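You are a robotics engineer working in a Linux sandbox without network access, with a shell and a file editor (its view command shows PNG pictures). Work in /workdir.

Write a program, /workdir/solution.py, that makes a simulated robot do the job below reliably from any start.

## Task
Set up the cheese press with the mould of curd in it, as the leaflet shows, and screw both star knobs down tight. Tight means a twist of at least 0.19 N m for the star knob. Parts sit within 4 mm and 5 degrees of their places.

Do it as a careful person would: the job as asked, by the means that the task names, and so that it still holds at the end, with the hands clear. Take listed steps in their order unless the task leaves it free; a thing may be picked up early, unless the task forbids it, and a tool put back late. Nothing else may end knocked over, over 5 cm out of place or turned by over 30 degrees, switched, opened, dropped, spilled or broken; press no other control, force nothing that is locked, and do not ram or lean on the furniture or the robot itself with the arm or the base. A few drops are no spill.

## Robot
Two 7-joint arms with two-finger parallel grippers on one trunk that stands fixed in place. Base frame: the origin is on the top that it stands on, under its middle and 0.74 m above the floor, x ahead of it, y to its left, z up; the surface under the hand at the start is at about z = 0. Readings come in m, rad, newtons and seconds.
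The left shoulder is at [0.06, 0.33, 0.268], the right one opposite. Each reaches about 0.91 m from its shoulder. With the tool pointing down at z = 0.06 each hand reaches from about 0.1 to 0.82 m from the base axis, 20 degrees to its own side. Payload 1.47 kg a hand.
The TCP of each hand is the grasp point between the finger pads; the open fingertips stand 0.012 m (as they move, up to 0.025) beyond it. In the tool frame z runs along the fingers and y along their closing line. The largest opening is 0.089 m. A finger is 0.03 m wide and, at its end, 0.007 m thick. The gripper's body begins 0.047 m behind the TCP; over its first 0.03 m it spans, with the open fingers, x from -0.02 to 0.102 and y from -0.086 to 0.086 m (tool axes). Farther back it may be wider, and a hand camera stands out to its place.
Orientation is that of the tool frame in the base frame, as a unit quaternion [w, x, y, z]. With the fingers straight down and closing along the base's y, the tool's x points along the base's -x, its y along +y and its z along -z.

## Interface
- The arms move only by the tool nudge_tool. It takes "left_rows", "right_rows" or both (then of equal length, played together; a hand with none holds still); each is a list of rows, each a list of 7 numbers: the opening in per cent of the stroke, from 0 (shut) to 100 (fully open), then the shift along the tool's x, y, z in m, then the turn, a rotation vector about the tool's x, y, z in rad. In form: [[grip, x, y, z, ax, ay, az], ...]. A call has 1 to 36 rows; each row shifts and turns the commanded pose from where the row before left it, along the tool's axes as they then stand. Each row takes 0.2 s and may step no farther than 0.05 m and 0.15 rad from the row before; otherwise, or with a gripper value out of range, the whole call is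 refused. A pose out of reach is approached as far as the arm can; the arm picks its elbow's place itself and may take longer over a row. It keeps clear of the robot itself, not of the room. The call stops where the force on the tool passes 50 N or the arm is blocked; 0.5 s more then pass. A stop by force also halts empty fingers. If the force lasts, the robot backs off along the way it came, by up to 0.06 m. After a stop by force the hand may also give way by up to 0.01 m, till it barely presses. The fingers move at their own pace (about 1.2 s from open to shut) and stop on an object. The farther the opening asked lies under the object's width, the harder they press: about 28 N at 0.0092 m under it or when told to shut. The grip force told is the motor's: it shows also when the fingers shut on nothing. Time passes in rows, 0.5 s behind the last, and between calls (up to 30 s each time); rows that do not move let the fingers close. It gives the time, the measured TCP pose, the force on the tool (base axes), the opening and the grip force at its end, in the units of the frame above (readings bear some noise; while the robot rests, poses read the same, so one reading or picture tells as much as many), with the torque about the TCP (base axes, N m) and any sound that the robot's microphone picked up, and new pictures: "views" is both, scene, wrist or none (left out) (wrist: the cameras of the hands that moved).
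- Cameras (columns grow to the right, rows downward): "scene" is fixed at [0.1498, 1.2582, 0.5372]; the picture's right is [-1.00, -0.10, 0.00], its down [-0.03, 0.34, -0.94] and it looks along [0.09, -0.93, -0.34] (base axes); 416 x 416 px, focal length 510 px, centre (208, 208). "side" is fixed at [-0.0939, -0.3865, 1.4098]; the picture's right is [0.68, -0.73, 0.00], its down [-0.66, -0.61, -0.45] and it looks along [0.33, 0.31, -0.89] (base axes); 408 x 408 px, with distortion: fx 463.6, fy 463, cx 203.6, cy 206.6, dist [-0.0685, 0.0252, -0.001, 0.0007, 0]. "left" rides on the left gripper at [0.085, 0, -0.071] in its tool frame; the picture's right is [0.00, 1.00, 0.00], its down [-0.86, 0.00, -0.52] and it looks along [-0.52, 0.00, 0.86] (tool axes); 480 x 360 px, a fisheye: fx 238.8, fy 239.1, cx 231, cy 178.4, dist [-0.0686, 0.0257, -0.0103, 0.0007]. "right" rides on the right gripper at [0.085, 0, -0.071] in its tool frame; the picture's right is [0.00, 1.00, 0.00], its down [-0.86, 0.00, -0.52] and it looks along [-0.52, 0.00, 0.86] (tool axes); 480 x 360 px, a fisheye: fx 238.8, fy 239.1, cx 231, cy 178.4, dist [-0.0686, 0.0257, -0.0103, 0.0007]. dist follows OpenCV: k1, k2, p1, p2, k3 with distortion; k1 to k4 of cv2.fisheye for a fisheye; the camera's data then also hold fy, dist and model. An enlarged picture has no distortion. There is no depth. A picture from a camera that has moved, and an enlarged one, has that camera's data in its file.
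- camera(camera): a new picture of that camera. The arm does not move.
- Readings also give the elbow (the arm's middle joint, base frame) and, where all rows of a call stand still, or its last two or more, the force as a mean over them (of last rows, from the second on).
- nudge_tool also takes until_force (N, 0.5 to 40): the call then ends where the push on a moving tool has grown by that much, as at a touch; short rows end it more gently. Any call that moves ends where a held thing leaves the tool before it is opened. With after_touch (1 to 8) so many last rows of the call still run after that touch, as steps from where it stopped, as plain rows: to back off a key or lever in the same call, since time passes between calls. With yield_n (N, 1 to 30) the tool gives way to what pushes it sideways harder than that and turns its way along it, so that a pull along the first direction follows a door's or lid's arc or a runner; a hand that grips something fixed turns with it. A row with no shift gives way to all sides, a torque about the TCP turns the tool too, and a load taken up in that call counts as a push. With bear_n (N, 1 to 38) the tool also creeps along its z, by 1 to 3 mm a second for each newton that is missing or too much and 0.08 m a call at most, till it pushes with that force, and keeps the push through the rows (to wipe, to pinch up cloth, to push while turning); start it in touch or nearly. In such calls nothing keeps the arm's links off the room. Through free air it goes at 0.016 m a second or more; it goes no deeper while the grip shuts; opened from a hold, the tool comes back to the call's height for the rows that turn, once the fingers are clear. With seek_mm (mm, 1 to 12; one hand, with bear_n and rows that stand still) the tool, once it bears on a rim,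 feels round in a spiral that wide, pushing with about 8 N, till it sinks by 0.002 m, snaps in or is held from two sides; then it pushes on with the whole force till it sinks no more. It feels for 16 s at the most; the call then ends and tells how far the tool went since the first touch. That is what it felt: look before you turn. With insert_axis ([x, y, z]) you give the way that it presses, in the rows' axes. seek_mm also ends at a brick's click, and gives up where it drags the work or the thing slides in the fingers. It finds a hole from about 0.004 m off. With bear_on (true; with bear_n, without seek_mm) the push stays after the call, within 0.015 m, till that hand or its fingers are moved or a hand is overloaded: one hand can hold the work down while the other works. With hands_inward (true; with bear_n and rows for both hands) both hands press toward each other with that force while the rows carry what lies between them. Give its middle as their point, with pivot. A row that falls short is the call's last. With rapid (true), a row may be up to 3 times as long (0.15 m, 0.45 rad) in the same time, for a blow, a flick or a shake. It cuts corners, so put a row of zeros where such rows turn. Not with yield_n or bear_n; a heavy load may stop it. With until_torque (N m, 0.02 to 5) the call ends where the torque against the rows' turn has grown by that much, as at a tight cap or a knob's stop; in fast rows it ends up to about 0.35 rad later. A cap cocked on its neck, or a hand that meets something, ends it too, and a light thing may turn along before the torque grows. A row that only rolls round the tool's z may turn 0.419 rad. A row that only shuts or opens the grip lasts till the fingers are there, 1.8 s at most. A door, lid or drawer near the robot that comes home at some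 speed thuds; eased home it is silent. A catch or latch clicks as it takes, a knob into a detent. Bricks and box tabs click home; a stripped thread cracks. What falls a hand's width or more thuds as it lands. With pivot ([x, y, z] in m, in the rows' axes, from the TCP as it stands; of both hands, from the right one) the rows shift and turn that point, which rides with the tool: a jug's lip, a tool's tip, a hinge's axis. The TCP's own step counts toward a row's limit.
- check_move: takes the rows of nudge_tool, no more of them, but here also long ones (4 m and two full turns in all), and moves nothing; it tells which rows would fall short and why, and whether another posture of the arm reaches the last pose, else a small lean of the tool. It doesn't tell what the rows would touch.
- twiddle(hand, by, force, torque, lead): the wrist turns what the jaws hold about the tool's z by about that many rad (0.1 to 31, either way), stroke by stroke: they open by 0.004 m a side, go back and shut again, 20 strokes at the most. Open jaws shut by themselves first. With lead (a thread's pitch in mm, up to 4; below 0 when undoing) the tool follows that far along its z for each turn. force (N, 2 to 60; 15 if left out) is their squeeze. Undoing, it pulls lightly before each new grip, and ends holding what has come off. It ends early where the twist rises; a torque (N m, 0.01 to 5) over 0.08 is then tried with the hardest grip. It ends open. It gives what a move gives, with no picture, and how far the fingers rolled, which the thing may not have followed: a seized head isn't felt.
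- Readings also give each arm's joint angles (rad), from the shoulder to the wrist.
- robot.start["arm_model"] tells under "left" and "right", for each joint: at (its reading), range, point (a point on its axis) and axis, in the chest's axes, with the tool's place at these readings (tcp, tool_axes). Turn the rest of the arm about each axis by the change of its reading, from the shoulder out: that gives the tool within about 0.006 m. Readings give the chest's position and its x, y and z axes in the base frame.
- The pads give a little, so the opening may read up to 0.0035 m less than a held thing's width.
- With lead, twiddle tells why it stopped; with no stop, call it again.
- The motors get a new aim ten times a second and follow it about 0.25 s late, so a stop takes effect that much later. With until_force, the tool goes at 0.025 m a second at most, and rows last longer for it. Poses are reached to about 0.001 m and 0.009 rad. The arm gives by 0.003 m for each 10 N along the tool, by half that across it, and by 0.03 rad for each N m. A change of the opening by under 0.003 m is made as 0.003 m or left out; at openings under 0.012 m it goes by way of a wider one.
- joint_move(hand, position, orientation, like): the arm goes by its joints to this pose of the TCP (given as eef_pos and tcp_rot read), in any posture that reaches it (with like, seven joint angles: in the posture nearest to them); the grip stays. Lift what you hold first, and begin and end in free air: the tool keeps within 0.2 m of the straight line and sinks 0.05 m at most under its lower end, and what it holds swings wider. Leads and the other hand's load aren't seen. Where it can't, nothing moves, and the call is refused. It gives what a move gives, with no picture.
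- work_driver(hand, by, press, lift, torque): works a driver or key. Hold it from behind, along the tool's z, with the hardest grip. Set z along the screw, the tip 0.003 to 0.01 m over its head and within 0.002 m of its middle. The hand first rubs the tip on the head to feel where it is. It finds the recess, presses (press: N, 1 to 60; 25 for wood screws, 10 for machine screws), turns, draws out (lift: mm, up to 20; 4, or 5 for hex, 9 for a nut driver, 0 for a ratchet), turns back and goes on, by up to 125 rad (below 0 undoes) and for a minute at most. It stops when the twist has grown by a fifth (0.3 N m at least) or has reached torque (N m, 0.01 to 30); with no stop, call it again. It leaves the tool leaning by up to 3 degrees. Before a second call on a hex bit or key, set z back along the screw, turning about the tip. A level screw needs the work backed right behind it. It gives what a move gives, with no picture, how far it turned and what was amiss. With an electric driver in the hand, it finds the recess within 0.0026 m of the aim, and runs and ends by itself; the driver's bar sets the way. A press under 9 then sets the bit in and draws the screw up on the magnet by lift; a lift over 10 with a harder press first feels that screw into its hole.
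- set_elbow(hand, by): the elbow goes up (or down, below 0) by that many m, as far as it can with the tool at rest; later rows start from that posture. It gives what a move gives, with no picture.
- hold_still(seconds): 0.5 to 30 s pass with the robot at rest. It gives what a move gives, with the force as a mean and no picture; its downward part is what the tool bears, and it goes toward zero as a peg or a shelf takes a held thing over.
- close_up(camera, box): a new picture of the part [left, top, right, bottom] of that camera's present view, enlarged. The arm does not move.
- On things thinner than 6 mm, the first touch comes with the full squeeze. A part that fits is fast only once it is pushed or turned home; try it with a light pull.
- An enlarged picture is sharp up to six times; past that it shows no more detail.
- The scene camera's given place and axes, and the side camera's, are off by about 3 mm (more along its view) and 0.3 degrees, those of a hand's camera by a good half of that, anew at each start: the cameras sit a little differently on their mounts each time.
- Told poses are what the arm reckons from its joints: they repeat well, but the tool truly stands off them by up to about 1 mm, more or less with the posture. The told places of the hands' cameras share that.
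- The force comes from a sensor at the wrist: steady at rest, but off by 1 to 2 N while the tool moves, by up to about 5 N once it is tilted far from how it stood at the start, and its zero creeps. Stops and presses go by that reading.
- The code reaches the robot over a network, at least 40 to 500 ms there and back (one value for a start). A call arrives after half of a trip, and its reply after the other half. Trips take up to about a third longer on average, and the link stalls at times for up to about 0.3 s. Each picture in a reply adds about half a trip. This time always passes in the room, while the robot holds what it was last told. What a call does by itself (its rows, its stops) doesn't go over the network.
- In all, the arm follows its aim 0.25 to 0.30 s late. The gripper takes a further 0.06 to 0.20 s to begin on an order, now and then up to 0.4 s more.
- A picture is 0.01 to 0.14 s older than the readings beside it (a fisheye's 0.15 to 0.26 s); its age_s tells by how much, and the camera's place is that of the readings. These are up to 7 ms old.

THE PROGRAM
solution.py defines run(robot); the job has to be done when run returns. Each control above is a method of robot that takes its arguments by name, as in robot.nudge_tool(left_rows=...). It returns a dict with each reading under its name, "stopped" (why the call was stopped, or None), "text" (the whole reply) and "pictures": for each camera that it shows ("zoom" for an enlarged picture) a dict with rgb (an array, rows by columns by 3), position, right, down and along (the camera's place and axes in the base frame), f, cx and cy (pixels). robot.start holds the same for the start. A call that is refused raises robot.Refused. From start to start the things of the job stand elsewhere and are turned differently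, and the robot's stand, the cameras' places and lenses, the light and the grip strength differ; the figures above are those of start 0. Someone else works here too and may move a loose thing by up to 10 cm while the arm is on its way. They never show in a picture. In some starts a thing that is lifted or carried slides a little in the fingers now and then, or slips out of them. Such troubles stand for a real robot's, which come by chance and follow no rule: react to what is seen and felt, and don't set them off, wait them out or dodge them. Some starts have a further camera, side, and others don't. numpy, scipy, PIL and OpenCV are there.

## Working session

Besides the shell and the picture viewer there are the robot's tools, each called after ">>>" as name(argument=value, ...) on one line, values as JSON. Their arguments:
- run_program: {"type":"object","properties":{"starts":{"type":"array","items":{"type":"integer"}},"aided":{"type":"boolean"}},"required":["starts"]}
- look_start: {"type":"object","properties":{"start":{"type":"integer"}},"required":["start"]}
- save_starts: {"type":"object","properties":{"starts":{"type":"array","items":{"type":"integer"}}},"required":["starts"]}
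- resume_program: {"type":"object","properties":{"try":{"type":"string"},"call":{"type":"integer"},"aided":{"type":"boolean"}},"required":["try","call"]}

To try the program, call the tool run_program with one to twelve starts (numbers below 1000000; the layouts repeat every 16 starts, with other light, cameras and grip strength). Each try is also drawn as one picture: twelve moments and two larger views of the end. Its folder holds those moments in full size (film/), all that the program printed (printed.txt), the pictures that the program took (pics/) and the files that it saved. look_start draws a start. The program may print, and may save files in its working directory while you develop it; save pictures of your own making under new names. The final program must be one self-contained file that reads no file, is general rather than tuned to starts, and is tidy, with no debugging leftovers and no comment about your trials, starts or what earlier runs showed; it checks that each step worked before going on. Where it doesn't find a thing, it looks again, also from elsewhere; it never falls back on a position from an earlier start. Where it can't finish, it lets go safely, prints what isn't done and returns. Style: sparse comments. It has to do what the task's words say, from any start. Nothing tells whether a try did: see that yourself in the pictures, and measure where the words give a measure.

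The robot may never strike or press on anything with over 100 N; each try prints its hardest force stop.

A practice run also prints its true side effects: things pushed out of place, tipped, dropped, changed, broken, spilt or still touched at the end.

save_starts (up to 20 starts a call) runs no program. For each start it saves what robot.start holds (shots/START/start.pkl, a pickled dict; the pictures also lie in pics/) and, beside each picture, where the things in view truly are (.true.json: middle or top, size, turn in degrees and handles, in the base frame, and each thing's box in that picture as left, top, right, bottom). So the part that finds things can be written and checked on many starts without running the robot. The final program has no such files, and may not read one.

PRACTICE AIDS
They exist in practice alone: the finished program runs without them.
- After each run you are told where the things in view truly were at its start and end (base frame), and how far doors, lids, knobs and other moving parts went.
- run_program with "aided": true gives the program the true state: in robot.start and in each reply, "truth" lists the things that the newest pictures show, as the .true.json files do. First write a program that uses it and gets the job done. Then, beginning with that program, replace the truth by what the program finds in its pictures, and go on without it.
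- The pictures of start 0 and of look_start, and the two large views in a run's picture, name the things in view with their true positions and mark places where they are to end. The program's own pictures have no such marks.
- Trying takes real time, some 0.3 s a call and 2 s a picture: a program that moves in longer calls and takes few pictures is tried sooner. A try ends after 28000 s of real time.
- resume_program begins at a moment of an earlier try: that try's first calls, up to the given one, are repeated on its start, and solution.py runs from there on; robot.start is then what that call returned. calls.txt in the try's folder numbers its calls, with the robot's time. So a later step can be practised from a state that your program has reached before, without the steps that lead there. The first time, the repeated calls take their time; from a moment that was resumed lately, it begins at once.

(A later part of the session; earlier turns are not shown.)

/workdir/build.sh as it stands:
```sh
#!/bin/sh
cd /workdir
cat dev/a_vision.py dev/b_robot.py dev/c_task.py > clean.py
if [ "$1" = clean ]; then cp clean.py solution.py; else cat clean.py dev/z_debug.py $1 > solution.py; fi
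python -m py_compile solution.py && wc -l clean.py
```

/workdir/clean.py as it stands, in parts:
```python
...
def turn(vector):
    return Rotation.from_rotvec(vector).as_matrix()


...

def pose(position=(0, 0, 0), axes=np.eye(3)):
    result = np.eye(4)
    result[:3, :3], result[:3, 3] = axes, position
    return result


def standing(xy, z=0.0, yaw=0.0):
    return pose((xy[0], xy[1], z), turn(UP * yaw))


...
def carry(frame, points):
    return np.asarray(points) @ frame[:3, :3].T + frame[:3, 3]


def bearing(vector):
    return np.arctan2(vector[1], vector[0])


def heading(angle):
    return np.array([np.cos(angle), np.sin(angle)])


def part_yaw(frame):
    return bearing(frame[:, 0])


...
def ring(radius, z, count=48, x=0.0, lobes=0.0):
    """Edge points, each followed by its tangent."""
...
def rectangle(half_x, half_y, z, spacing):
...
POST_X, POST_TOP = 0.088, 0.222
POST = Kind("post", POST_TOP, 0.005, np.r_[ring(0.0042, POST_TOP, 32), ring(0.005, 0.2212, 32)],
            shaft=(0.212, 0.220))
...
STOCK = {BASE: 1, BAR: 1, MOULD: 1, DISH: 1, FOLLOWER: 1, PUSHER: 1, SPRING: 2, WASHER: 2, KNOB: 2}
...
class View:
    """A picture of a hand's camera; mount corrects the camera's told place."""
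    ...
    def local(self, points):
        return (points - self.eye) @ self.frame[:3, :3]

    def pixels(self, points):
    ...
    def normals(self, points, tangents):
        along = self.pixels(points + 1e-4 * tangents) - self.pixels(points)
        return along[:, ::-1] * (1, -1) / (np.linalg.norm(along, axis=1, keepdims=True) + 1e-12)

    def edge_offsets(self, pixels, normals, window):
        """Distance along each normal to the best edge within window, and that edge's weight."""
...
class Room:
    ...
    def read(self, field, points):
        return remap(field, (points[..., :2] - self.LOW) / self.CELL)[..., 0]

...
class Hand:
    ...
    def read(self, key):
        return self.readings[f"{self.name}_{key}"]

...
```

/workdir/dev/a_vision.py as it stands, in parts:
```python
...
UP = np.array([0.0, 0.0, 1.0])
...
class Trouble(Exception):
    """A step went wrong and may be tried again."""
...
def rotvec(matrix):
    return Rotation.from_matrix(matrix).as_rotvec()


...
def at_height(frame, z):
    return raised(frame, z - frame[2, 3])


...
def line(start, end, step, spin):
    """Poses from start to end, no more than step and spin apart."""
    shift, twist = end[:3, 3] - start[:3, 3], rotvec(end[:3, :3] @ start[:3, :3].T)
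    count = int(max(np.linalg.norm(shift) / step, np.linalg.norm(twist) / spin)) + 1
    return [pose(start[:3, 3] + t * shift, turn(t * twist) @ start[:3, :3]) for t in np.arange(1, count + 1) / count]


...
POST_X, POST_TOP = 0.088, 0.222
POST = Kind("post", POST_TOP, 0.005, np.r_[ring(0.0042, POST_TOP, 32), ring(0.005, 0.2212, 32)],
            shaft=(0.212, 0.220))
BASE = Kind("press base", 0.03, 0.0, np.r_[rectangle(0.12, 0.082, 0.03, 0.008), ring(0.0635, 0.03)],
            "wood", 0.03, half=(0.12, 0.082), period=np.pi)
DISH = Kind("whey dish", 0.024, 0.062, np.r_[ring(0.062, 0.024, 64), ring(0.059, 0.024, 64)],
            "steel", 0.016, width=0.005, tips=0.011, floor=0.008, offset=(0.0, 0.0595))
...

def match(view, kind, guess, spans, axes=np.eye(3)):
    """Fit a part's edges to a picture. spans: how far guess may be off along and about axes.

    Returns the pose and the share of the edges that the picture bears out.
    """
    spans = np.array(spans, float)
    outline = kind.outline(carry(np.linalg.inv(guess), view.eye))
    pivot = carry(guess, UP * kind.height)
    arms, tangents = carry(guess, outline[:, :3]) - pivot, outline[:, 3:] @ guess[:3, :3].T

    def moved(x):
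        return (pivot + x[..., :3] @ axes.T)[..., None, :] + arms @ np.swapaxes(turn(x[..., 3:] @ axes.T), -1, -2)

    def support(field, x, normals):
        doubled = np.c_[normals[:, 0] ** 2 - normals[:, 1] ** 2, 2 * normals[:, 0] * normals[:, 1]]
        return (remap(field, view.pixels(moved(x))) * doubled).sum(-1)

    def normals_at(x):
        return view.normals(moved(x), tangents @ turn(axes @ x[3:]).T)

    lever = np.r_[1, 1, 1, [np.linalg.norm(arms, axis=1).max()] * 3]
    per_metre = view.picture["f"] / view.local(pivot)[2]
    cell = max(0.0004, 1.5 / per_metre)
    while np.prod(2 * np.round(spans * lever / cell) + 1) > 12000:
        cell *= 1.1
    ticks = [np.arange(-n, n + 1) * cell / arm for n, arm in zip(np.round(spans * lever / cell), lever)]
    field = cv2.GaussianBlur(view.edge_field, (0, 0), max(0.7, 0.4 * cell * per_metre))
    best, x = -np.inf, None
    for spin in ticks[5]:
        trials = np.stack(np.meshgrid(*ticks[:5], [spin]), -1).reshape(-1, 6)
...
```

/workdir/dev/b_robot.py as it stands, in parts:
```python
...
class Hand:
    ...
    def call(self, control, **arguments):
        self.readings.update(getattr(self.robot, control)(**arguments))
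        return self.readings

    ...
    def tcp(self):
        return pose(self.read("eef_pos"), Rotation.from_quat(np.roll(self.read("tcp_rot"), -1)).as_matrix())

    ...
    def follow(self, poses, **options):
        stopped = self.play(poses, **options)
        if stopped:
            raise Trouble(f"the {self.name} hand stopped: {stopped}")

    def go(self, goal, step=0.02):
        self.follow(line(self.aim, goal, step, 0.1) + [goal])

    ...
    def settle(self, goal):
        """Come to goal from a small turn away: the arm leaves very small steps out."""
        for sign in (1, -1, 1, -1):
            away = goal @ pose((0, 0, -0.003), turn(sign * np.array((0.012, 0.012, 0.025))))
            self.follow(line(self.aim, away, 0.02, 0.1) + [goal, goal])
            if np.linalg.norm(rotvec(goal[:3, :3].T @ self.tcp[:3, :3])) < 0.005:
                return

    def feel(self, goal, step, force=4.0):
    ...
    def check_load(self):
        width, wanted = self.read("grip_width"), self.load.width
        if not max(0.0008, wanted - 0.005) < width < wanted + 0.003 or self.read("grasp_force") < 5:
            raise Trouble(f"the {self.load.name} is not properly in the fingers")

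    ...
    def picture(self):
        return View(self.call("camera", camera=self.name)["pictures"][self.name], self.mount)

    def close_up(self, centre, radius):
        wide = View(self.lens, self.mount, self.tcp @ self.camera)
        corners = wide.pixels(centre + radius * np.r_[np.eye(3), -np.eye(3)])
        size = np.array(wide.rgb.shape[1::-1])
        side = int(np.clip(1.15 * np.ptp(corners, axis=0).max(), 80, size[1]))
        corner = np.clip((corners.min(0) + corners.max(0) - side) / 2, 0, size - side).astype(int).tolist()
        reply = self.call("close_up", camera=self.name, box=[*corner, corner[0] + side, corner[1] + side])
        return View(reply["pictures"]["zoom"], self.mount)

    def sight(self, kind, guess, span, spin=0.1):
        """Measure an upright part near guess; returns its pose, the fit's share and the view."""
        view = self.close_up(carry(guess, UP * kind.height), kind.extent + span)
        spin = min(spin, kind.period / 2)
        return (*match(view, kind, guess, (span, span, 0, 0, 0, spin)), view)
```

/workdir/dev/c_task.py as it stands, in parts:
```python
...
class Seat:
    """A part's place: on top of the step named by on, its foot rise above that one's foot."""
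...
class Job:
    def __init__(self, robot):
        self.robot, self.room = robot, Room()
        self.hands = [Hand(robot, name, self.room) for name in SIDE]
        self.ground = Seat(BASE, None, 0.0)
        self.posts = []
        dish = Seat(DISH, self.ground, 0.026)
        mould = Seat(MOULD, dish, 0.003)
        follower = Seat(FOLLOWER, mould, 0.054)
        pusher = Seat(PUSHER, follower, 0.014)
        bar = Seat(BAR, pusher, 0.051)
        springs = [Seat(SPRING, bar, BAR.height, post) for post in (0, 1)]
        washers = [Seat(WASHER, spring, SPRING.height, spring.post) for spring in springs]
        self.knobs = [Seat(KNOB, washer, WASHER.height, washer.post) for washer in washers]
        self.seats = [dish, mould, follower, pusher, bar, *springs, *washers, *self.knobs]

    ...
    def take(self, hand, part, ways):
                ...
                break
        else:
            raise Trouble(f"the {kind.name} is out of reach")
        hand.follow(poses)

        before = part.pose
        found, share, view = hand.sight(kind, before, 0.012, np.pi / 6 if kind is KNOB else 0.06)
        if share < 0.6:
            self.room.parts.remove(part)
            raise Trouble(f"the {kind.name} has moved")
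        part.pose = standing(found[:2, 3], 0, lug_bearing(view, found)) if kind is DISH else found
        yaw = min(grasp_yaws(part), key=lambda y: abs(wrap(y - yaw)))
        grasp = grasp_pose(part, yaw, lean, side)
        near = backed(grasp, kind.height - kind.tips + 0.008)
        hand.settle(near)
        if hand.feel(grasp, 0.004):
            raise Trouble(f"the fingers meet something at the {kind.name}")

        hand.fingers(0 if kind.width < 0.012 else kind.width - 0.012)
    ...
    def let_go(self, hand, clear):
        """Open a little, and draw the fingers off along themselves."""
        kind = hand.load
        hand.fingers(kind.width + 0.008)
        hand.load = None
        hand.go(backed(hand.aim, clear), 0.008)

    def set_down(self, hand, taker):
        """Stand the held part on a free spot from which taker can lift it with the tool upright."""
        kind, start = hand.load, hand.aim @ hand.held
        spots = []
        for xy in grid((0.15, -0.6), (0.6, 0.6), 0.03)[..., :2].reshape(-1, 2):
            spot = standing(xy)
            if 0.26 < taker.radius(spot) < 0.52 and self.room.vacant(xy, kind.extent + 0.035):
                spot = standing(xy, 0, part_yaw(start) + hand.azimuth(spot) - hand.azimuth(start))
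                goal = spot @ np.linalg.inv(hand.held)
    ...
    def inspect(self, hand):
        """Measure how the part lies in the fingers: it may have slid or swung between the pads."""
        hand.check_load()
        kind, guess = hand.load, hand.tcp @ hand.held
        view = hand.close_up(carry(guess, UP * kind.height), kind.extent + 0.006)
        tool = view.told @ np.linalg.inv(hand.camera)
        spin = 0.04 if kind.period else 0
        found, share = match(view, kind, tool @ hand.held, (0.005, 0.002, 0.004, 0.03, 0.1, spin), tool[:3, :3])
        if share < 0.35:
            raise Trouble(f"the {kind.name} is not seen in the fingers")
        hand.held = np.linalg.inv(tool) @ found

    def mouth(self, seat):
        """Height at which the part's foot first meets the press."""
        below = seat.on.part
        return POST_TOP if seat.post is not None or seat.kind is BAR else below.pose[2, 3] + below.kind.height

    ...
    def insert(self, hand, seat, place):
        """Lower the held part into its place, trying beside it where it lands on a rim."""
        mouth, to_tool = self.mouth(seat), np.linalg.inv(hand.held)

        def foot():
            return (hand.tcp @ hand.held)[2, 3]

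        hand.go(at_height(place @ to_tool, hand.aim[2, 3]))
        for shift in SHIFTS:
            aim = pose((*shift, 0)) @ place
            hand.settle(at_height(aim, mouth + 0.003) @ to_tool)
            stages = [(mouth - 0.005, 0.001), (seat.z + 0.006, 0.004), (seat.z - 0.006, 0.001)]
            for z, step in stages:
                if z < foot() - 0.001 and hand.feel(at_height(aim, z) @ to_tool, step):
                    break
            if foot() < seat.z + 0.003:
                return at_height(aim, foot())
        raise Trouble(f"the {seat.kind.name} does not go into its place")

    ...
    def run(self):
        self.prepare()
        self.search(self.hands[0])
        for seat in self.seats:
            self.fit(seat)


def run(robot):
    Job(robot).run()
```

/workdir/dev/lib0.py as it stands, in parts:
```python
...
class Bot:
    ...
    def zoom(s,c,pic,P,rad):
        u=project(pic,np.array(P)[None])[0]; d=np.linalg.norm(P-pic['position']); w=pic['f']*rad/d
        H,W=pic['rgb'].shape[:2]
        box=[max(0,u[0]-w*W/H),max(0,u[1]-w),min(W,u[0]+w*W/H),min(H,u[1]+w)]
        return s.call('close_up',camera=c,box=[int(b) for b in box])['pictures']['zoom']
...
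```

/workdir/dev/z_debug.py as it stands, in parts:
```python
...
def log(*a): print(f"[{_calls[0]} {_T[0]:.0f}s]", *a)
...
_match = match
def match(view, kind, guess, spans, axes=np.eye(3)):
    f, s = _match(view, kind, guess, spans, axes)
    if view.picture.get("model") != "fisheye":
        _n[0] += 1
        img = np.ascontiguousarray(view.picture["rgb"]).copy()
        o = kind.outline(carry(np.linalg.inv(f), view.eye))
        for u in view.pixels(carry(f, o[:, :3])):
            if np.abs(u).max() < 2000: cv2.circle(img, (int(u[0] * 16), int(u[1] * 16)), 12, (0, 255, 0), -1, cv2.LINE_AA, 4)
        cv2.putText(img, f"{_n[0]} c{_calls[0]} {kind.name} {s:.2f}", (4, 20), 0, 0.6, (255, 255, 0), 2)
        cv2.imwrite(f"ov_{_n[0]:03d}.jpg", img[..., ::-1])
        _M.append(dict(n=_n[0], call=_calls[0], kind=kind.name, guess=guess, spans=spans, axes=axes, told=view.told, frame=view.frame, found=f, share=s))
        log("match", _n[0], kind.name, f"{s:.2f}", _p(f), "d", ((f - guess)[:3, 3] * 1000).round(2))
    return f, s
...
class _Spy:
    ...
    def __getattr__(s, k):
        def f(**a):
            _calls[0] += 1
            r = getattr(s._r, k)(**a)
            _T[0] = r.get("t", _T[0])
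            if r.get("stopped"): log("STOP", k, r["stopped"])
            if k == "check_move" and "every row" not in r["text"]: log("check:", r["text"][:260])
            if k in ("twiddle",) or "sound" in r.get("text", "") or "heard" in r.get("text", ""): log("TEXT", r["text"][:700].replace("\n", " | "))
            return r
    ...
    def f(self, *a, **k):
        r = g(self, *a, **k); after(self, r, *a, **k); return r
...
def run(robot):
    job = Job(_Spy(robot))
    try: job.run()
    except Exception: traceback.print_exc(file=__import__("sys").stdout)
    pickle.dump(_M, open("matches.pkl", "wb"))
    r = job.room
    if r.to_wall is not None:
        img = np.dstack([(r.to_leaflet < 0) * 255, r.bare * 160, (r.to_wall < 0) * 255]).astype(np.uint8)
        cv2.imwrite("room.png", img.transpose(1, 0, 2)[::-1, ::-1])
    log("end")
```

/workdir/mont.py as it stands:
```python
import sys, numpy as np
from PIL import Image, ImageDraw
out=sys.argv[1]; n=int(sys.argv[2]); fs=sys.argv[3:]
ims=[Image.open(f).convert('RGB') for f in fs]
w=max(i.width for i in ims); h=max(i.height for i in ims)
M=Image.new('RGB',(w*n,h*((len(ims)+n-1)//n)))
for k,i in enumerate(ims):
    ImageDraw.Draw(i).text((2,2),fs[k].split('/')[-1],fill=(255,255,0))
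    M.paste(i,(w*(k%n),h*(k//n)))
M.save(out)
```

```bash
cd /workdir; head -75 runs/011_start0/printed.txt | cut -c1-210; ls runs/011_start0 | head -60 | tr '\n' ' '; wc -l dev/?_*.py
```

```text
[3 6s] unwind left [ 0.187 -0.887  0.11   2.285  0.087  1.74  -0.138]
[5 10s] unwind right [ 0.483 -0.887  0.094  2.288  0.073  1.733 -0.115]
[9 19s] unwind left [-1.431 -0.93   0.07   2.429  0.059  1.641  1.487]
[13 22s] match 1 thrust washer 1.00 [ 224.88 -161.43    0.      0.      0.  ] d [ 0.91 -2.24  0.  ]
[14 22s] match 2 star knob 0.74 [ 311.55 -336.71    0.      6.95    0.  ] d [ 0.91 -2.74  0.  ]
[15 22s] match 3 curd mould 1.00 [ 451.41 -181.9     0.      0.      0.  ] d [12.73 -6.41  0.  ]
[15 22s] scan right [ 143.2  -115.9   340.2    68.91    0.36] missing ['press base', 'press bar', 'whey dish', 'follower disc', 'pusher block', 'press spring', 'thrust washer', 'star knob']
[19 29s] match 4 follower disc 0.85 [223.01 217.83   0.     0.     0.  ] d [-0.06 -0.85  0.  ]
[20 29s] match 5 pusher block 0.94 [ 556.32 -248.2     0.      0.      0.  ] d [ 0.44 -2.27  0.  ]
[21 29s] match 6 press base 0.95 [380.46  19.93   0.    86.96   0.  ] d [ 0.48 -0.97  0.  ]
[22 29s] match 7 press spring 0.36 [ 416.25 -389.27    0.      0.      0.  ] d [ 0.47 -4.14  0.  ]
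[22 29s] scan right [381.3  -59.4  339.7   40.13   0.23] missing ['press bar', 'whey dish', 'press spring', 'thrust washer', 'star knob']
[26 37s] match 8 thrust washer 1.00 [ 413.72 -414.68    0.      0.      0.  ] d [-0.93 -1.4   0.  ]
[27 37s] match 9 star knob 0.76 [565.52  -4.22   0.   -22.39   0.  ] d [-5.24 10.23  0.  ]
[27 37s] scan right [ 457.3  -290.4   339.9     5.73    0.11] missing ['press bar', 'whey dish', 'press spring']
[30 42s] scan right [ 295.3  -377.8   340.    -11.48    0.26] missing ['press bar', 'whey dish', 'press spring']
[33 50s] unwind right [-0.869 -0.963 -0.229  2.421 -0.188  1.67  -1.293]
[37 58s] match 10 press bar 1.00 [117.29  38.03   0.    82.27   0.  ] d [-1.11  0.35  0.  ]
[38 58s] match 11 whey dish 0.99 [411.01 295.18   0.     0.     0.  ] d [-0.72  3.34  0.  ]
[39 58s] match 12 press spring 1.00 [219.74 318.92   0.     0.     0.  ] d [-1.13  1.58  0.  ]
[40 58s] match 13 press spring 0.59 [186.48 351.48   0.     0.     0.  ] d [-1.09  0.03  0.  ]
[40 58s] scan left [142.4  115.4  340.   -69.06   0.11] missing ['press spring']
[43 65s] scan left [380.1   58.9  340.   -40.24   0.26] missing ['press spring']
[47 68s] match 14 press spring 1.00 [186.73 381.45   0.     0.     0.  ] d [-4.59 -0.48  0.  ]
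[47 68s] scan left [457.5  289.2  339.3   -5.73   0.41] missing []
[50 72s] scan left [295.   377.2  340.    11.25   0.16] missing []
[53 79s] match 15 post 0.77 [384.72 108.1    0.    86.96   0.  ] d [-0.41  0.29  0.  ]
[56 82s] match 16 post 0.75 [384.36 107.56   0.    86.96   0.  ] d [-0.36 -0.54  0.  ]
[59 87s] match 17 post 0.64 [386.63 108.8    0.    86.96   0.  ] d [2.27 1.23 0.  ]
[62 90s] match 18 post 0.76 [386.71 108.78   0.    86.96   0.  ] d [ 0.08 -0.02  0.  ]
[65 92s] match 19 post 0.75 [386.48 109.08   0.    86.96   0.  ] d [-0.23  0.3   0.  ]
[68 98s] match 20 post 0.68 [385.3  110.28   0.    86.96   0.  ] d [-1.18  1.2   0.  ]
[71 100s] match 21 post 0.77 [385.35 110.61   0.    86.96   0.  ] d [0.05 0.33 0.  ]
[71 100s] mount left [0.1728 1.9242 0.0662] [4.5322 2.1304 0.276 ]
[75 106s] match 22 whey dish 0.90 [409.47 296.94   0.   -28.7    0.  ] d [-1.54  1.76  0.  ]
[76 108s] settle err [-1.  -0.3 -0.7] rot [ 0.  0. -3.] F [-0.2 -0.2  0. ] w 0.0172 gf 0.1
[77 110s] feel False foot [378.2  245.3   35.   -30.85   0.23] err [-0.9 -0.5 -0.6] rot [ 1.  4. -3.] F [ 0.  -0.4  0.1] w 0.0172 gf 0.1
[78 112s] fingers 0 err [-1.  -0.4 -0.8] rot [-1.  2. -3.] F [-0.4 -0.3  0.1] w 0.0044 gf 26.4
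[80 116s] TOOK left whey dish lean 0 cost 0.0 held [  0.5465 -60.4226  34.6507] q [-0.093 -0.319  0.361  2.686  0.166  0.764 -0.407]
[83 120s] match 23 press base 0.88 [379.13  22.58   0.    87.28   0.  ] d [-1.33  2.64  0.  ]
[84 120s] match 24 whey dish 0.77 [444.75 104.13 247.06 -92.87   0.77] d [-1.08  2.47 -1.54]
[84 120s] held [ -1.8617 -59.222   36.2042] axis [-0.0123 -0.0065 -0.9999] err [-0.4 -0.6 -1.3] rot [ 3.  3. -1.] F [-0.3 -0.2 -1.5] w 0.0041 gf 25.7
[86 126s] settle err [-0.  -0.9  1.5] rot [-1. -2. -1.] F [ 2.  -1.5  1.8] w 0.0041 gf 25.8
[87 128s] STOP nudge_tool stopped in row 4 (left hand): the force on the tool changed by as much as was asked; the commanded pose now lies on the row's line, as far along as the tool got
[87 128s] feel True foot [379.75  22.26  31.41 -92.82   0.11] err [ 0.6 -0.3  0.1] rot [-1. -2.  1.] F [ 3.6 -1.1 -2.2] w 0.0041 gf 26.4
[89 130s] settle err [-1.1 -0.7  2.3] rot [ 2.  4. -1.] F [-0.2  0.   2.7] w 0.0041 gf 25.9
[90 132s] STOP nudge_tool stopped in row 4 (left hand): the force on the tool changed by as much as was asked; the commanded pose now lies on the row's line, as far along as the tool got
[90 132s] feel True foot [377.7   22.14  35.16 -92.9    0.24] err [-1.3 -0.5  2.8] rot [ 3.  2. -1.] F [-0.1  0.1  1.1] w 0.0041 gf 26.1
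[93 136s] settle err [-1.   0.2  2.5] rot [-1.  1.  1.] F [-0.1  0.1 -1.4] w 0.0041 gf 25.7
[94 139s] STOP nudge_tool stopped in row 9 (left hand): the force on the tool changed by as much as was asked; the commanded pose now lies on the row's line, as far along as the tool got
[94 139s] feel True foot [379.6   22.21  29.32 -92.82   0.04] err [-0.6 -0.4 -0.1] rot [ 1. -0.  1.] F [0.3 0.4 1.3] w 0.0041 gf 25.3
[98 144s] settle err [-1.4 -0.6  2.1] rot [4. 5. 2.] F [-1.7  0.2  5.8] w 0.0041 gf 25.5
[99 145s] STOP nudge_tool stopped in row 2 (left hand): the force on the tool changed by as much as was asked; the commanded pose now lies on the row's line, as far along as the tool got
[99 145s] feel True foot [377.41  23.67  34.79 -92.58   0.36] err [-1.5 -0.4  2.6] rot [4. 5. 5.] F [0.  0.2 1.2] w 0.0041 gf 26.0
[100 147s] settle err [-0.9 -0.6  2.6] rot [ 1.  3. -1.] F [ 0.1 -0.3 -1.6] w 0.0041 gf 25.9
[101 148s] STOP nudge_tool stopped in row 3 (left hand): the force on the tool changed by as much as was asked; the commanded pose now lies on the row's line, as far along as the tool got
[101 148s] feel True foot [377.1   21.63  34.95 -92.9    0.15] err [-0.8 -0.9  2.6] rot [ 1.  3. -1.] F [0.1 0.  0.2] w 0.0041 gf 26.2
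[102 149s] settle err [-0.9 -0.5  2.9] rot [ 2.  4. -1.] F [ 0.1 -0.2 -1.5] w 0.0041 gf 25.8
[103 151s] STOP nudge_tool stopped in row 5 (left hand): the force on the tool changed by as much as was asked; the commanded pose now lies on the row's line, as far along as the tool got
[103 151s] feel True foot [378.7   20.63  34.72 -92.9    0.13] err [-0.4 -0.7  2.2] rot [-2. -0. -1.] F [ 0.8 -0.2  0. ] w 0.0041 gf 26.3
[106 155s] settle err [-0.8 -0.2  2.2] rot [ 3. -0. -1.] F [-0.1 -0.3 -1.6] w 0.0041 gf 25.9
[107 158s] STOP nudge_tool stopped in row 9 (left hand): the force on the tool changed by as much as was asked; the commanded pose now lies on the row's line, as far along as the tool got
[107 158s] feel True foot [380.21  21.93  29.22 -92.9    0.2 ] err [-0.9 -0.7  0.2] rot [ 3. -0. -1.] F [ 0.  -0.7  0.2] w 0.0041 gf 25.6
[110 162s] settle err [-0.9 -1.   1.1] rot [-2. -0.  1.] F [ 0.  -1.3  1.5] w 0.0041 gf 25.9
[111 164s] STOP nudge_tool stopped in row 7 (left hand): the force on the tool changed by as much as was asked; the commanded pose now lies on the row's line, as far along as the tool got
[111 164s] feel True foot [379.4   22.69  31.06 -93.23   0.34] err [-0.9 -1.3 -0.1] rot [ 0. -6. -6.] F [ 0.5 -1.   1. ] w 0.0041 gf 26.2
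[113 167s] settle err [ 0.8 -0.2  1.8] rot [ 1. -0. -1.] F [2.9 0.8 3.5] w 0.0041 gf 26.2
[114 169s] STOP nudge_tool stopped in row 6 (left hand): the force on the tool changed by as much as was asked; the commanded pose now lies on the row's line, as far along as the tool got
[114 169s] feel True foot [379.26  23.94  31.95 -92.74   0.5 ] err [ 0.9 -0.7 -0.2] rot [ 5. -7.  2.] F [ 3.3 -1.  -1.7] w 0.0041 gf 25.4
[115 170s] settle err [ 1.5 -0.4  2. ] rot [-4. -2.  2.] F [3.3 1.1 4.2] w 0.0041 gf 26.0
[116 172s] STOP nudge_tool stopped in row 4 (left hand): the force on the tool changed by as much as was asked; the commanded pose now lies on the row's line, as far along as the tool got
[116 172s] feel True foot [378.96  22.91  32.7  -92.58   0.23] err [1.8 0.2 0.1] rot [-4. -2.  5.] F [ 5.5 -1.  -3. ] w 0.0041 gf 25.8
[117 173s] settle err [-0.6 -0.7  2.5] rot [ 3.  2. -1.] F [ 1.1 -0.4  3.1] w 0.0041 gf 26.1
[118 174s] STOP nudge_tool stopped in row 3 (left hand): the force on the tool changed by as much as was asked; the commanded pose now lies on the row's line, as far along as the tool got
[118 174s] feel True foot [377.16  20.49  35.27 -92.9    0.36] err [-0.8 -0.5  3. ] rot [ 5.  4. -1.] F [-0.1  0.2  1.1] w 0.0041 gf 25.9
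calls.txt film film.png matches.pkl ov_001.jpg ov_002.jpg ov_003.jpg ov_004.jpg ov_005.jpg ov_006.jpg ov_007.jpg ov_008.jpg ov_009.jpg ov_010.jpg ov_011.jpg ov_012.jpg ov_013.jpg ov_014.jpg ov_015.jpg ov_016.jpg ov_017.jpg ov_018.jpg ov_019.jpg ov_020.jpg ov_021.jpg ov_022.jpg ov_023.jpg ov_024.jpg pics printed.txt room.png solution.py   395 dev/a_vision.py
  381 dev/a_vision_v0.py
  279 dev/b_robot.py
  371 dev/c_task.py
   19 dev/t_det.py
   12 dev/t_det2.py
   27 dev/t_match.py
   64 dev/z_debug.py
 1548 total
```

```bash
cd /workdir && python mont.py m.png 4 runs/011_start0/ov_0{13,15,16,17,18,19,22,23,24}.jpg runs/011_start0/room.png
```

```text
(no output)
```

View /workdir/m.png

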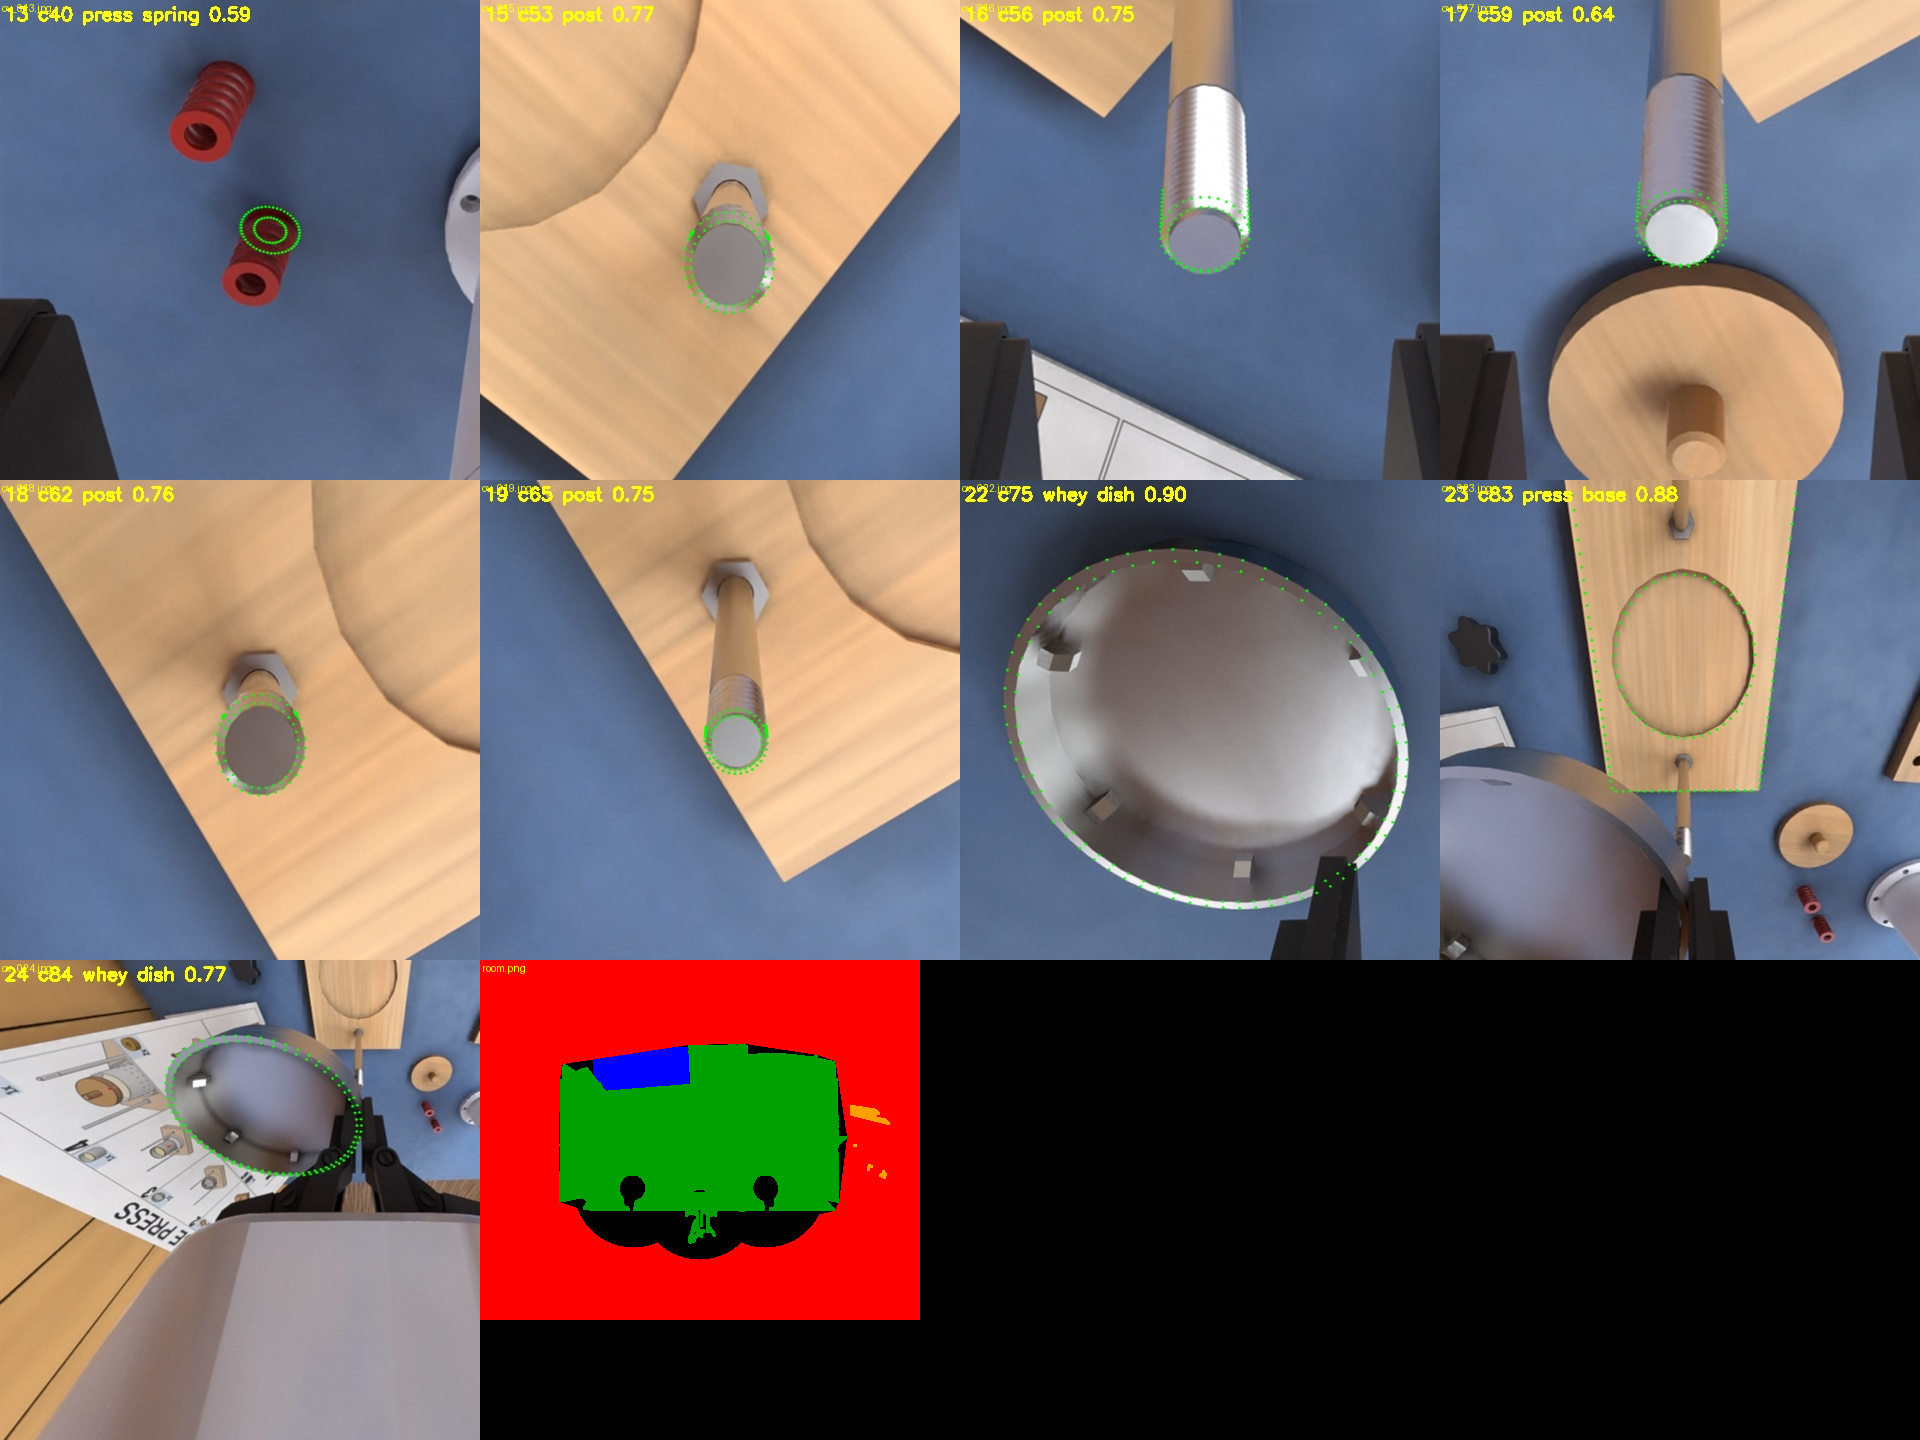

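```bash
cd /workdir && ls runs/011_start0/pics | grep zoom.png | tr '\n' ' '; cat > dev/geo.py <<'E'
import sys, glob, json, pickle, re
src=open('/workdir/clean.py').read()
exec(src)
from PIL import Image
np.set_printoptions(precision=3,suppress=True,linewidth=200)
KINDS={k.name:k for k in [*STOCK,POST]}
def load(f):
    d=json.load(open(f[:-4]+'.json')); d={k:(np.array(v) if isinstance(v,list) else v) for k,v in d.items()}
    d['rgb']=np.array(Image.open(f).convert('RGB')); return d
def matches(run):
    M=pickle.load(open(f'{run}/matches.pkl','rb'))
    Z=[(f,np.array(json.load(open(f[:-4]+'.json'))['position'])) for f in sorted(glob.glob(f'{run}/pics/*zoom.png'))]
    out={}; i=0; last=None
    for m in M:
        if m['call']!=last:
            i+= last is not None
            while i<len(Z) and np.linalg.norm(Z[i][1]-m['told'][:3,3])>1e-6: i+=1
        last=m['call']
        if i>=len(Z): break
        m['file']=Z[i][0]; out[m['n']]=m
    return out
def view_of(m,mount=None):
    return View(load(m['file']),np.linalg.inv(m['told'])@m['frame'] if mount is None else mount)
def fit_edges(views,make,x0,windows=(8,5,4,3,3)):
    x=np.array(x0,float)
    for w in windows:
        obs=[]
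        for v in views:
            e=make(x); px=v.pixels(e[:,:3]); n=v.normals(e[:,:3],e[:,3:]); o,wt=v.edge_offsets(px,n,w); obs.append((px+o[:,None]*n,n,wt))
        def res(x):
            e=make(x); return np.concatenate([((v.pixels(e[:,:3])-t)*n).sum(1)*np.sqrt(wt) for v,(t,n,wt) in zip(views,obs)])
        r=least_squares(res,x,loss='cauchy',f_scale=w/5,x_scale=1e-3,diff_step=None); x=r.x
    return x,np.median(abs(r.fun))
def put(e,f): return np.c_[carry(f,e[:,:3]),e[:,3:]@f[:3,:3].T]
E
cat > dev/g1.py <<'E'
exec(open('/workdir/dev/geo.py').read())
M=matches('runs/011_start0')
rays=[];eyes=[]
for n in range(15,22):
    m=M[n]; v=view_of(m)
    x,e=fit_edges([v],lambda x:put(ring(x[2],POST_TOP),standing(x[:2])),[*m['found'][:2,3],0.004])
    print(n,x*1000,e,(x[:2]-m['found'][:2,3])*1000)
    rays.append(v.local(np.r_[x[:2],POST_TOP])); eyes.append(v.told)
def misses(x):
    mount, top = pose(x[:3], turn(x[3:6])), (*x[6:], POST_TOP)
    seen = np.array([carry(np.linalg.inv(eye @ mount), top) for eye in eyes])
    off = seen[:, :2] - np.array(rays)[:, :2] * (seen[:, 2] / np.array(rays)[:, 2])[:, None]
    return np.r_[off.ravel() / 0.00015, x[:3] / 0.003, x[3:6] / 0.006]
r=least_squares(misses,np.r_[np.zeros(6),M[15]['found'][:2,3]],x_scale=1e-3); print(r.x*1000,r.fun*0.15)
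mount=pose(r.x[:3],turn(r.x[3:6])); P=r.x[6:]
V=[view_of(M[n],mount) for n in range(15,22)]
print('top',fit_edges(V,lambda x:put(ring(x[2],x[3]),standing(x[:2])),[*P,0.004,0.222])[0]*1000)
for n in (16,17,20):
    v=view_of(M[n],mount); a=bearing(v.eye[:2]-P)+np.pi/2
    print('flank',[fit_edges([v],lambda x:np.array([(*(P+s*x[0]*heading(a)),z,0,0,1) for z in np.linspace(.205,.22,20)]),[0.005])[0]*1000 for s in(1,-1)])
for n in (15,18,19,21):
    print('outer',fit_edges([view_of(M[n],mount)],lambda x:put(ring(x[0],0.221),standing(P)),[0.005],(4,3))[0]*1000)
m=M[23]; v=view_of(m,mount); y=part_yaw(m['found'])
print('rect',fit_edges([v],lambda x:put(rectangle(.12,.082,x[3],.008),standing(x[:2],0,x[2])),[*m['found'][:2,3],y,0.033]))
m=M[6]; v=view_of(m); y=part_yaw(m['found'])
x=fit_edges([v],lambda x:put(rectangle(.12,.082,x[3],.008),standing(x[:2],0,x[2])),[*m['found'][:2,3],y,0.033])[0]; print('rect',x*1000)
for v in (view_of(M[23],mount),view_of(M[6])): print('recess',fit_edges([v],lambda x:put(ring(x[2],0.034),standing(x[:2])),[*x[:2],0.0635])[0]*1000)
for n in(15,18,19,21):
    print('recess',fit_edges([view_of(M[n],mount)],lambda x:put(ring(x[0],0.034,200),standing(P-0.088*heading(y))),[0.0635],(12,8,5))[0]*1000)
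m=M[22]; v=view_of(m,mount)
for r0 in (.062,.059): print('dish',fit_edges([v],lambda x:put(ring(x[2],0.024,90),standing(x[:2])),[*m['found'][:2,3],r0],(4,3,3))[0]*1000)
E
python dev/g1.py
```

```text
015_zoom.png 017_zoom.png 018_zoom.png 022_zoom.png 024_zoom.png 025_zoom.png 026_zoom.png 030_zoom.png 032_zoom.png 045_zoom.png 046_zoom.png 047_zoom.png 048_zoom.png 056_zoom.png 064_zoom.png 067_zoom.png 071_zoom.png 074_zoom.png 078_zoom.png 081_zoom.png 085_zoom.png 090_zoom.png 100_zoom.png 101_zoom.png 15 [384.741 108.164   4.053] 0.34234405622485975 [0.024 0.059]
16 [384.586 107.704   4.417] 0.45084493136027926 [0.23  0.139]
17 [386.42  108.936   4.015] 0.11271004467439881 [-0.208  0.139]
18 [386.623 108.834   4.015] 0.23048827239226755 [-0.09   0.055]
19 [386.522 109.107   4.184] 0.435121567397911 [0.037 0.023]
20 [385.234 110.164   4.034] 0.2651548528229425 [-0.066 -0.121]
21 [385.341 110.335   4.416] 0.47619776373086176 [-0.007 -0.278]
[  0.057   1.36    0.322   2.257   2.838   0.889 385.375 109.056] [-0.1   -0.033  0.122  0.21   0.009 -0.225  0.083  0.101  0.023 -0.035 -0.007 -0.043 -0.13   0.028  0.003  0.068  0.016  0.056  0.071  0.022]
top [385.418 109.004   4.012 222.511]
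flank [array([5.082]), array([4.947])]
flank [array([4.991]), array([5.016])]
flank [array([5.23]), array([5.245])]
outer [4.993]
outer [4.886]
outer [4.544]
outer [5.019]
rect (array([0.381, 0.02 , 1.524, 0.037]), np.float64(0.03422711162640321))
rect [ 381.215   19.623 1527.883   33.97 ]
recess [380.786  20.793  63.381]
recess [381.165  19.772  62.735]
recess [62.873]
recess [61.912]
recess [61.734]
recess [62.37]
dish [409.332 296.764  62.166]
dish [409.401 296.752  58.904]<string>:120: RuntimeWarning: invalid value encountered in divide
```

```bash
cd /workdir && cat > ed.py <<'E'
import sys
def sub(f,a,b,n=1):
    p='/workdir/dev/'+{'a':'a_vision.py','b':'b_robot.py','c':'c_task.py','z':'z_debug.py'}.get(f,f)
    s=open(p).read()
    assert s.count(a)>=1, ('missing',a[:60])
    assert n==0 or s.count(a)==n, ('count',s.count(a),a[:60])
    open(p,'w').write(s.replace(a,b))
def between(f,start,end,new):
    p='/workdir/dev/'+{'a':'a_vision.py','b':'b_robot.py','c':'c_task.py','z':'z_debug.py'}.get(f,f)
    s=open(p).read(); i=s.index(start); j=s.index(end,i+1) if end else len(s)
    open(p,'w').write(s[:i]+new+s[j:])
E
python - <<'E'
from ed import *
sub('a','np.r_[ring(0.0042, POST_TOP, 32), ring(0.005, 0.2212, 32)],\n            shaft=(0.212, 0.220))','ring(0.004, POST_TOP), shaft=(0.213, 0.2205))')
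sub('a','''0.03, 0.0, np.r_[rectangle(0.12, 0.082, 0.03, 0.008), ring(0.0635, 0.03)],
            "wood", 0.03,''','''0.034, 0.0, np.r_[rectangle(0.12, 0.082, 0.034, 0.008), ring(0.063, 0.034)],
            "wood", 0.034,''')
sub('a','''def match(view, kind, guess, spans, axes=np.eye(3)):
    """Fit a part's edges to a picture. spans: how far guess may be off along and about axes.
''','''def match(view, kind, guess, spans, tool=None):
    """Fit a part's edges to a picture.

    spans: how far guess may be off along and about the base's axes, or those of the tool that holds it.''')
sub('a','''    pivot = carry(guess, UP * kind.height)
    arms,''','''    axes, pivot = (np.eye(3), carry(guess, UP * kind.height)) if tool is None else (tool[:3, :3], carry(tool, UP * 0.018))
    arms,''')
sub('a','''    lever = np.r_[1, 1, 1, [np.linalg.norm(arms, axis=1).max()] * 3]
''','''    lever = np.r_[1, 1, 1, [np.linalg.norm(np.cross(arms, axis), axis=1).max() for axis in axes.T]]
''')
between('b','    def close_up(','    def sight(','''    def close_up(self, kind, guess, margin):
        wide = View(self.lens, self.mount, self.tcp @ self.camera)
        edges = carry(guess, kind.edges[:, :3])
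        corners = wide.pixels(edges[:, None] + margin * np.r_[np.eye(3), -np.eye(3)]).reshape(-1, 2)
        size = np.array(wide.rgb.shape[1::-1])
        side = int(np.clip(np.ptp(corners, axis=0).max() + 10, 80, size[1]))
        corner = np.clip((corners.min(0) + corners.max(0) - side) / 2, 0, size - side).astype(int).tolist()
        reply = self.call("close_up", camera=self.name, box=[*corner, corner[0] + side, corner[1] + side])
        return View(reply["pictures"]["zoom"], self.mount)

''')
sub('b','view = self.close_up(carry(guess, UP * kind.height), kind.extent + span)','view = self.close_up(kind, guess, span)')
sub('b','''        for sign in (1, -1, 1, -1):
            away = goal @ pose((0, 0, -0.003), turn(sign * np.array((0.012, 0.012, 0.025))))
            self.follow(line(self.aim, away, 0.02, 0.1) + [goal, goal])
            if np.linalg.norm(rotvec(goal[:3, :3].T @ self.tcp[:3, :3])) < 0.005:
                return
''','''        for sign in (1, -1, 1, -1, 1):
            away = goal @ pose((0, 0, -0.004), turn(sign * np.array((0.012, 0.012, 0.025))))
            self.follow(line(self.aim, away, 0.02, 0.1) + [goal, goal])
            shift, twist = (self.tcp - goal)[:3, 3], rotvec(self.tcp[:3, :3] @ goal[:3, :3].T)
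            self.aim = pose(self.aim[:3, 3] + 0.3 * shift, turn(0.4 * twist) @ self.aim[:3, :3])
            if np.linalg.norm(shift[:2]) < 0.0006 and np.linalg.norm(twist) < 0.005:
                return
''')
sub('b','''            raise Trouble(f"the {self.name} hand stopped: {stopped}")
''','''            raise Trouble(f"the {self.name} hand stopped: {stopped}")
        self.aim = pose(0.3 * (self.tcp - self.aim)[:3, 3]) @ self.aim
''')
between('c','        kind, guess = hand.load, hand.tcp @ hand.held','    def mouth(','''        kind = hand.load
        view = hand.close_up(kind, hand.tcp @ hand.held, 0.006)
        tool = view.told @ np.linalg.inv(hand.camera)
        sag, spin = 0.03 * bool(kind.offset[1]), 0.015 * any(kind.half)
        found, share = match(view, kind, tool @ hand.held, (0.001, 0.0005, 0.001, sag, 0.02, spin), tool)
        slid, better = match(view, kind, tool @ hand.held, (0.005, 0.0003, 0.006, sag, 0.15, spin), tool)
        if better > share + 0.08:
            found, share = slid, better
        if share < 0.35:
            raise Trouble(f"the {kind.name} is not seen in the fingers")
        hand.held = np.linalg.inv(tool) @ found

''')
sub('c','''        self.room.parts.remove(part)
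        hand.check_load()
''','''        hand.held[1, 3] = side * kind.offset[1] * -1
        self.room.parts.remove(part)
        hand.check_load()
''')
sub('c','side * kind.offset[1] * -1','-side * kind.offset[1]')
sub('c','Seat(DISH, self.ground, 0.026)','Seat(DISH, self.ground, 0.03)')
sub('c','''            if foot() < seat.z + 0.003:
                return at_height(aim, foot())
''','''            if foot() < max(seat.z + 0.002, mouth - 0.008):
                return at_height(aim, foot())
            hand.go(at_height(aim, mouth + 0.005) @ to_tool, 0.004)
''')
sub('z','''def match(view, kind, guess, spans, axes=np.eye(3)):
    f, s = _match(view, kind, guess, spans, axes)''','''def match(view, kind, guess, spans, tool=None):
    f, s = _match(view, kind, guess, spans, tool)''')
sub('z','axes=axes','tool=tool')
sub('z','''"d", ((f - guess)[:3, 3] * 1000).round(2))''','''"d", ((f - guess)[:3, 3] * 1000 @ (np.eye(3) if tool is None else tool[:3, :3])).round(2))''')
sub('z','''log("STOP", k, r["stopped"])''','''"by as much as was asked" in r["stopped"] or log("STOP", k, r["stopped"])''')
sub('z','''    try: job.run()
    except Exception: traceback.print_exc(file=__import__("sys").stdout)
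''','''    import sys, io
    out, sys.stdout = sys.stdout, open("log.txt", "w", buffering=1)
    try: job.run()
    except Exception: traceback.print_exc(file=sys.stdout)
    log("end"); sys.stdout = out
    for l in open("log.txt"):
        if "TROUBLE" in l or "Error" in l or not l.startswith(("[", " ", "Trace")): print(l.strip()[:150])
''')
sub('z','''[::-1, ::-1])
    log("end")''','''[::-1, ::-1])''')
E
./build.sh
```

```text
1054 clean.py
```

>>> run_program(starts=[0])

```text
start 0: the program ran to its end; ended at 283 s after 184 calls; force stops 0; side effects: none; picture: runs/012_start0/film.png
truly, at the start (base frame, m): press base middle [0.381, 0.02, 0.111], turned -93.0 degrees; whey dish middle [0.41, 0.295, 0.012], turned 30.0 degrees; curd mould middle [0.452, -0.183, 0.037], turned -92.0 degrees; follower disc middle [0.223, 0.22, 0.019], turned -11.0 degrees; pusher block middle [0.556, -0.249, 0.032], turned 94.0 degrees; press bar middle [0.117, 0.038, 0.009], turned -98.0 degrees; press spring middle [0.186, 0.38, 0.018], turned 56.0 degrees; thrust washer middle [0.224, -0.162, 0.005], turned -85.0 degrees; press spring middle [0.219, 0.318, 0.018], turned -154.0 degrees; thrust washer middle [0.413, -0.415, 0.005], turned -168.0 degrees; star knob middle [0.311, -0.338, 0.014], turned 67.0 degrees; star knob middle [0.567, -0.003, 0.014], turned -82.0 degrees; leaflet middle [0.655, 0.265, 0.133], turned -85.0 degrees
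truly, at the end (base frame, m): press base middle [0.381, 0.02, 0.111], turned -93.0 degrees; whey dish middle [0.382, 0.021, 0.043], turned -29.0 degrees; curd mould middle [0.381, 0.021, 0.072], turned -123.0 degrees; follower disc middle [0.382, 0.022, 0.104], turned -29.0 degrees; pusher block middle [0.313, -0.164, 0.039], turned -176.0 degrees; press bar middle [0.117, 0.038, 0.009], turned -98.0 degrees; press spring middle [0.186, 0.38, 0.018], turned 56.0 degrees; thrust washer middle [0.224, -0.162, 0.005], turned -85.0 degrees; press spring middle [0.219, 0.318, 0.018], turned -154.0 degrees; thrust washer middle [0.413, -0.415, 0.005], turned -168.0 degrees; star knob middle [0.311, -0.338, 0.014], turned 67.0 degrees; star knob middle [0.567, -0.003, 0.014], turned -82.0 degrees
[184 283s] TROUBLE the right hand stopped: stopped in row 11 (right hand): the held thing left the tool; the commanded pose is now the measured one
<run_path>.Trouble: the right hand stopped: stopped in row 11 (right hand): the held thing left the tool; the commanded pose is now the measured one
```

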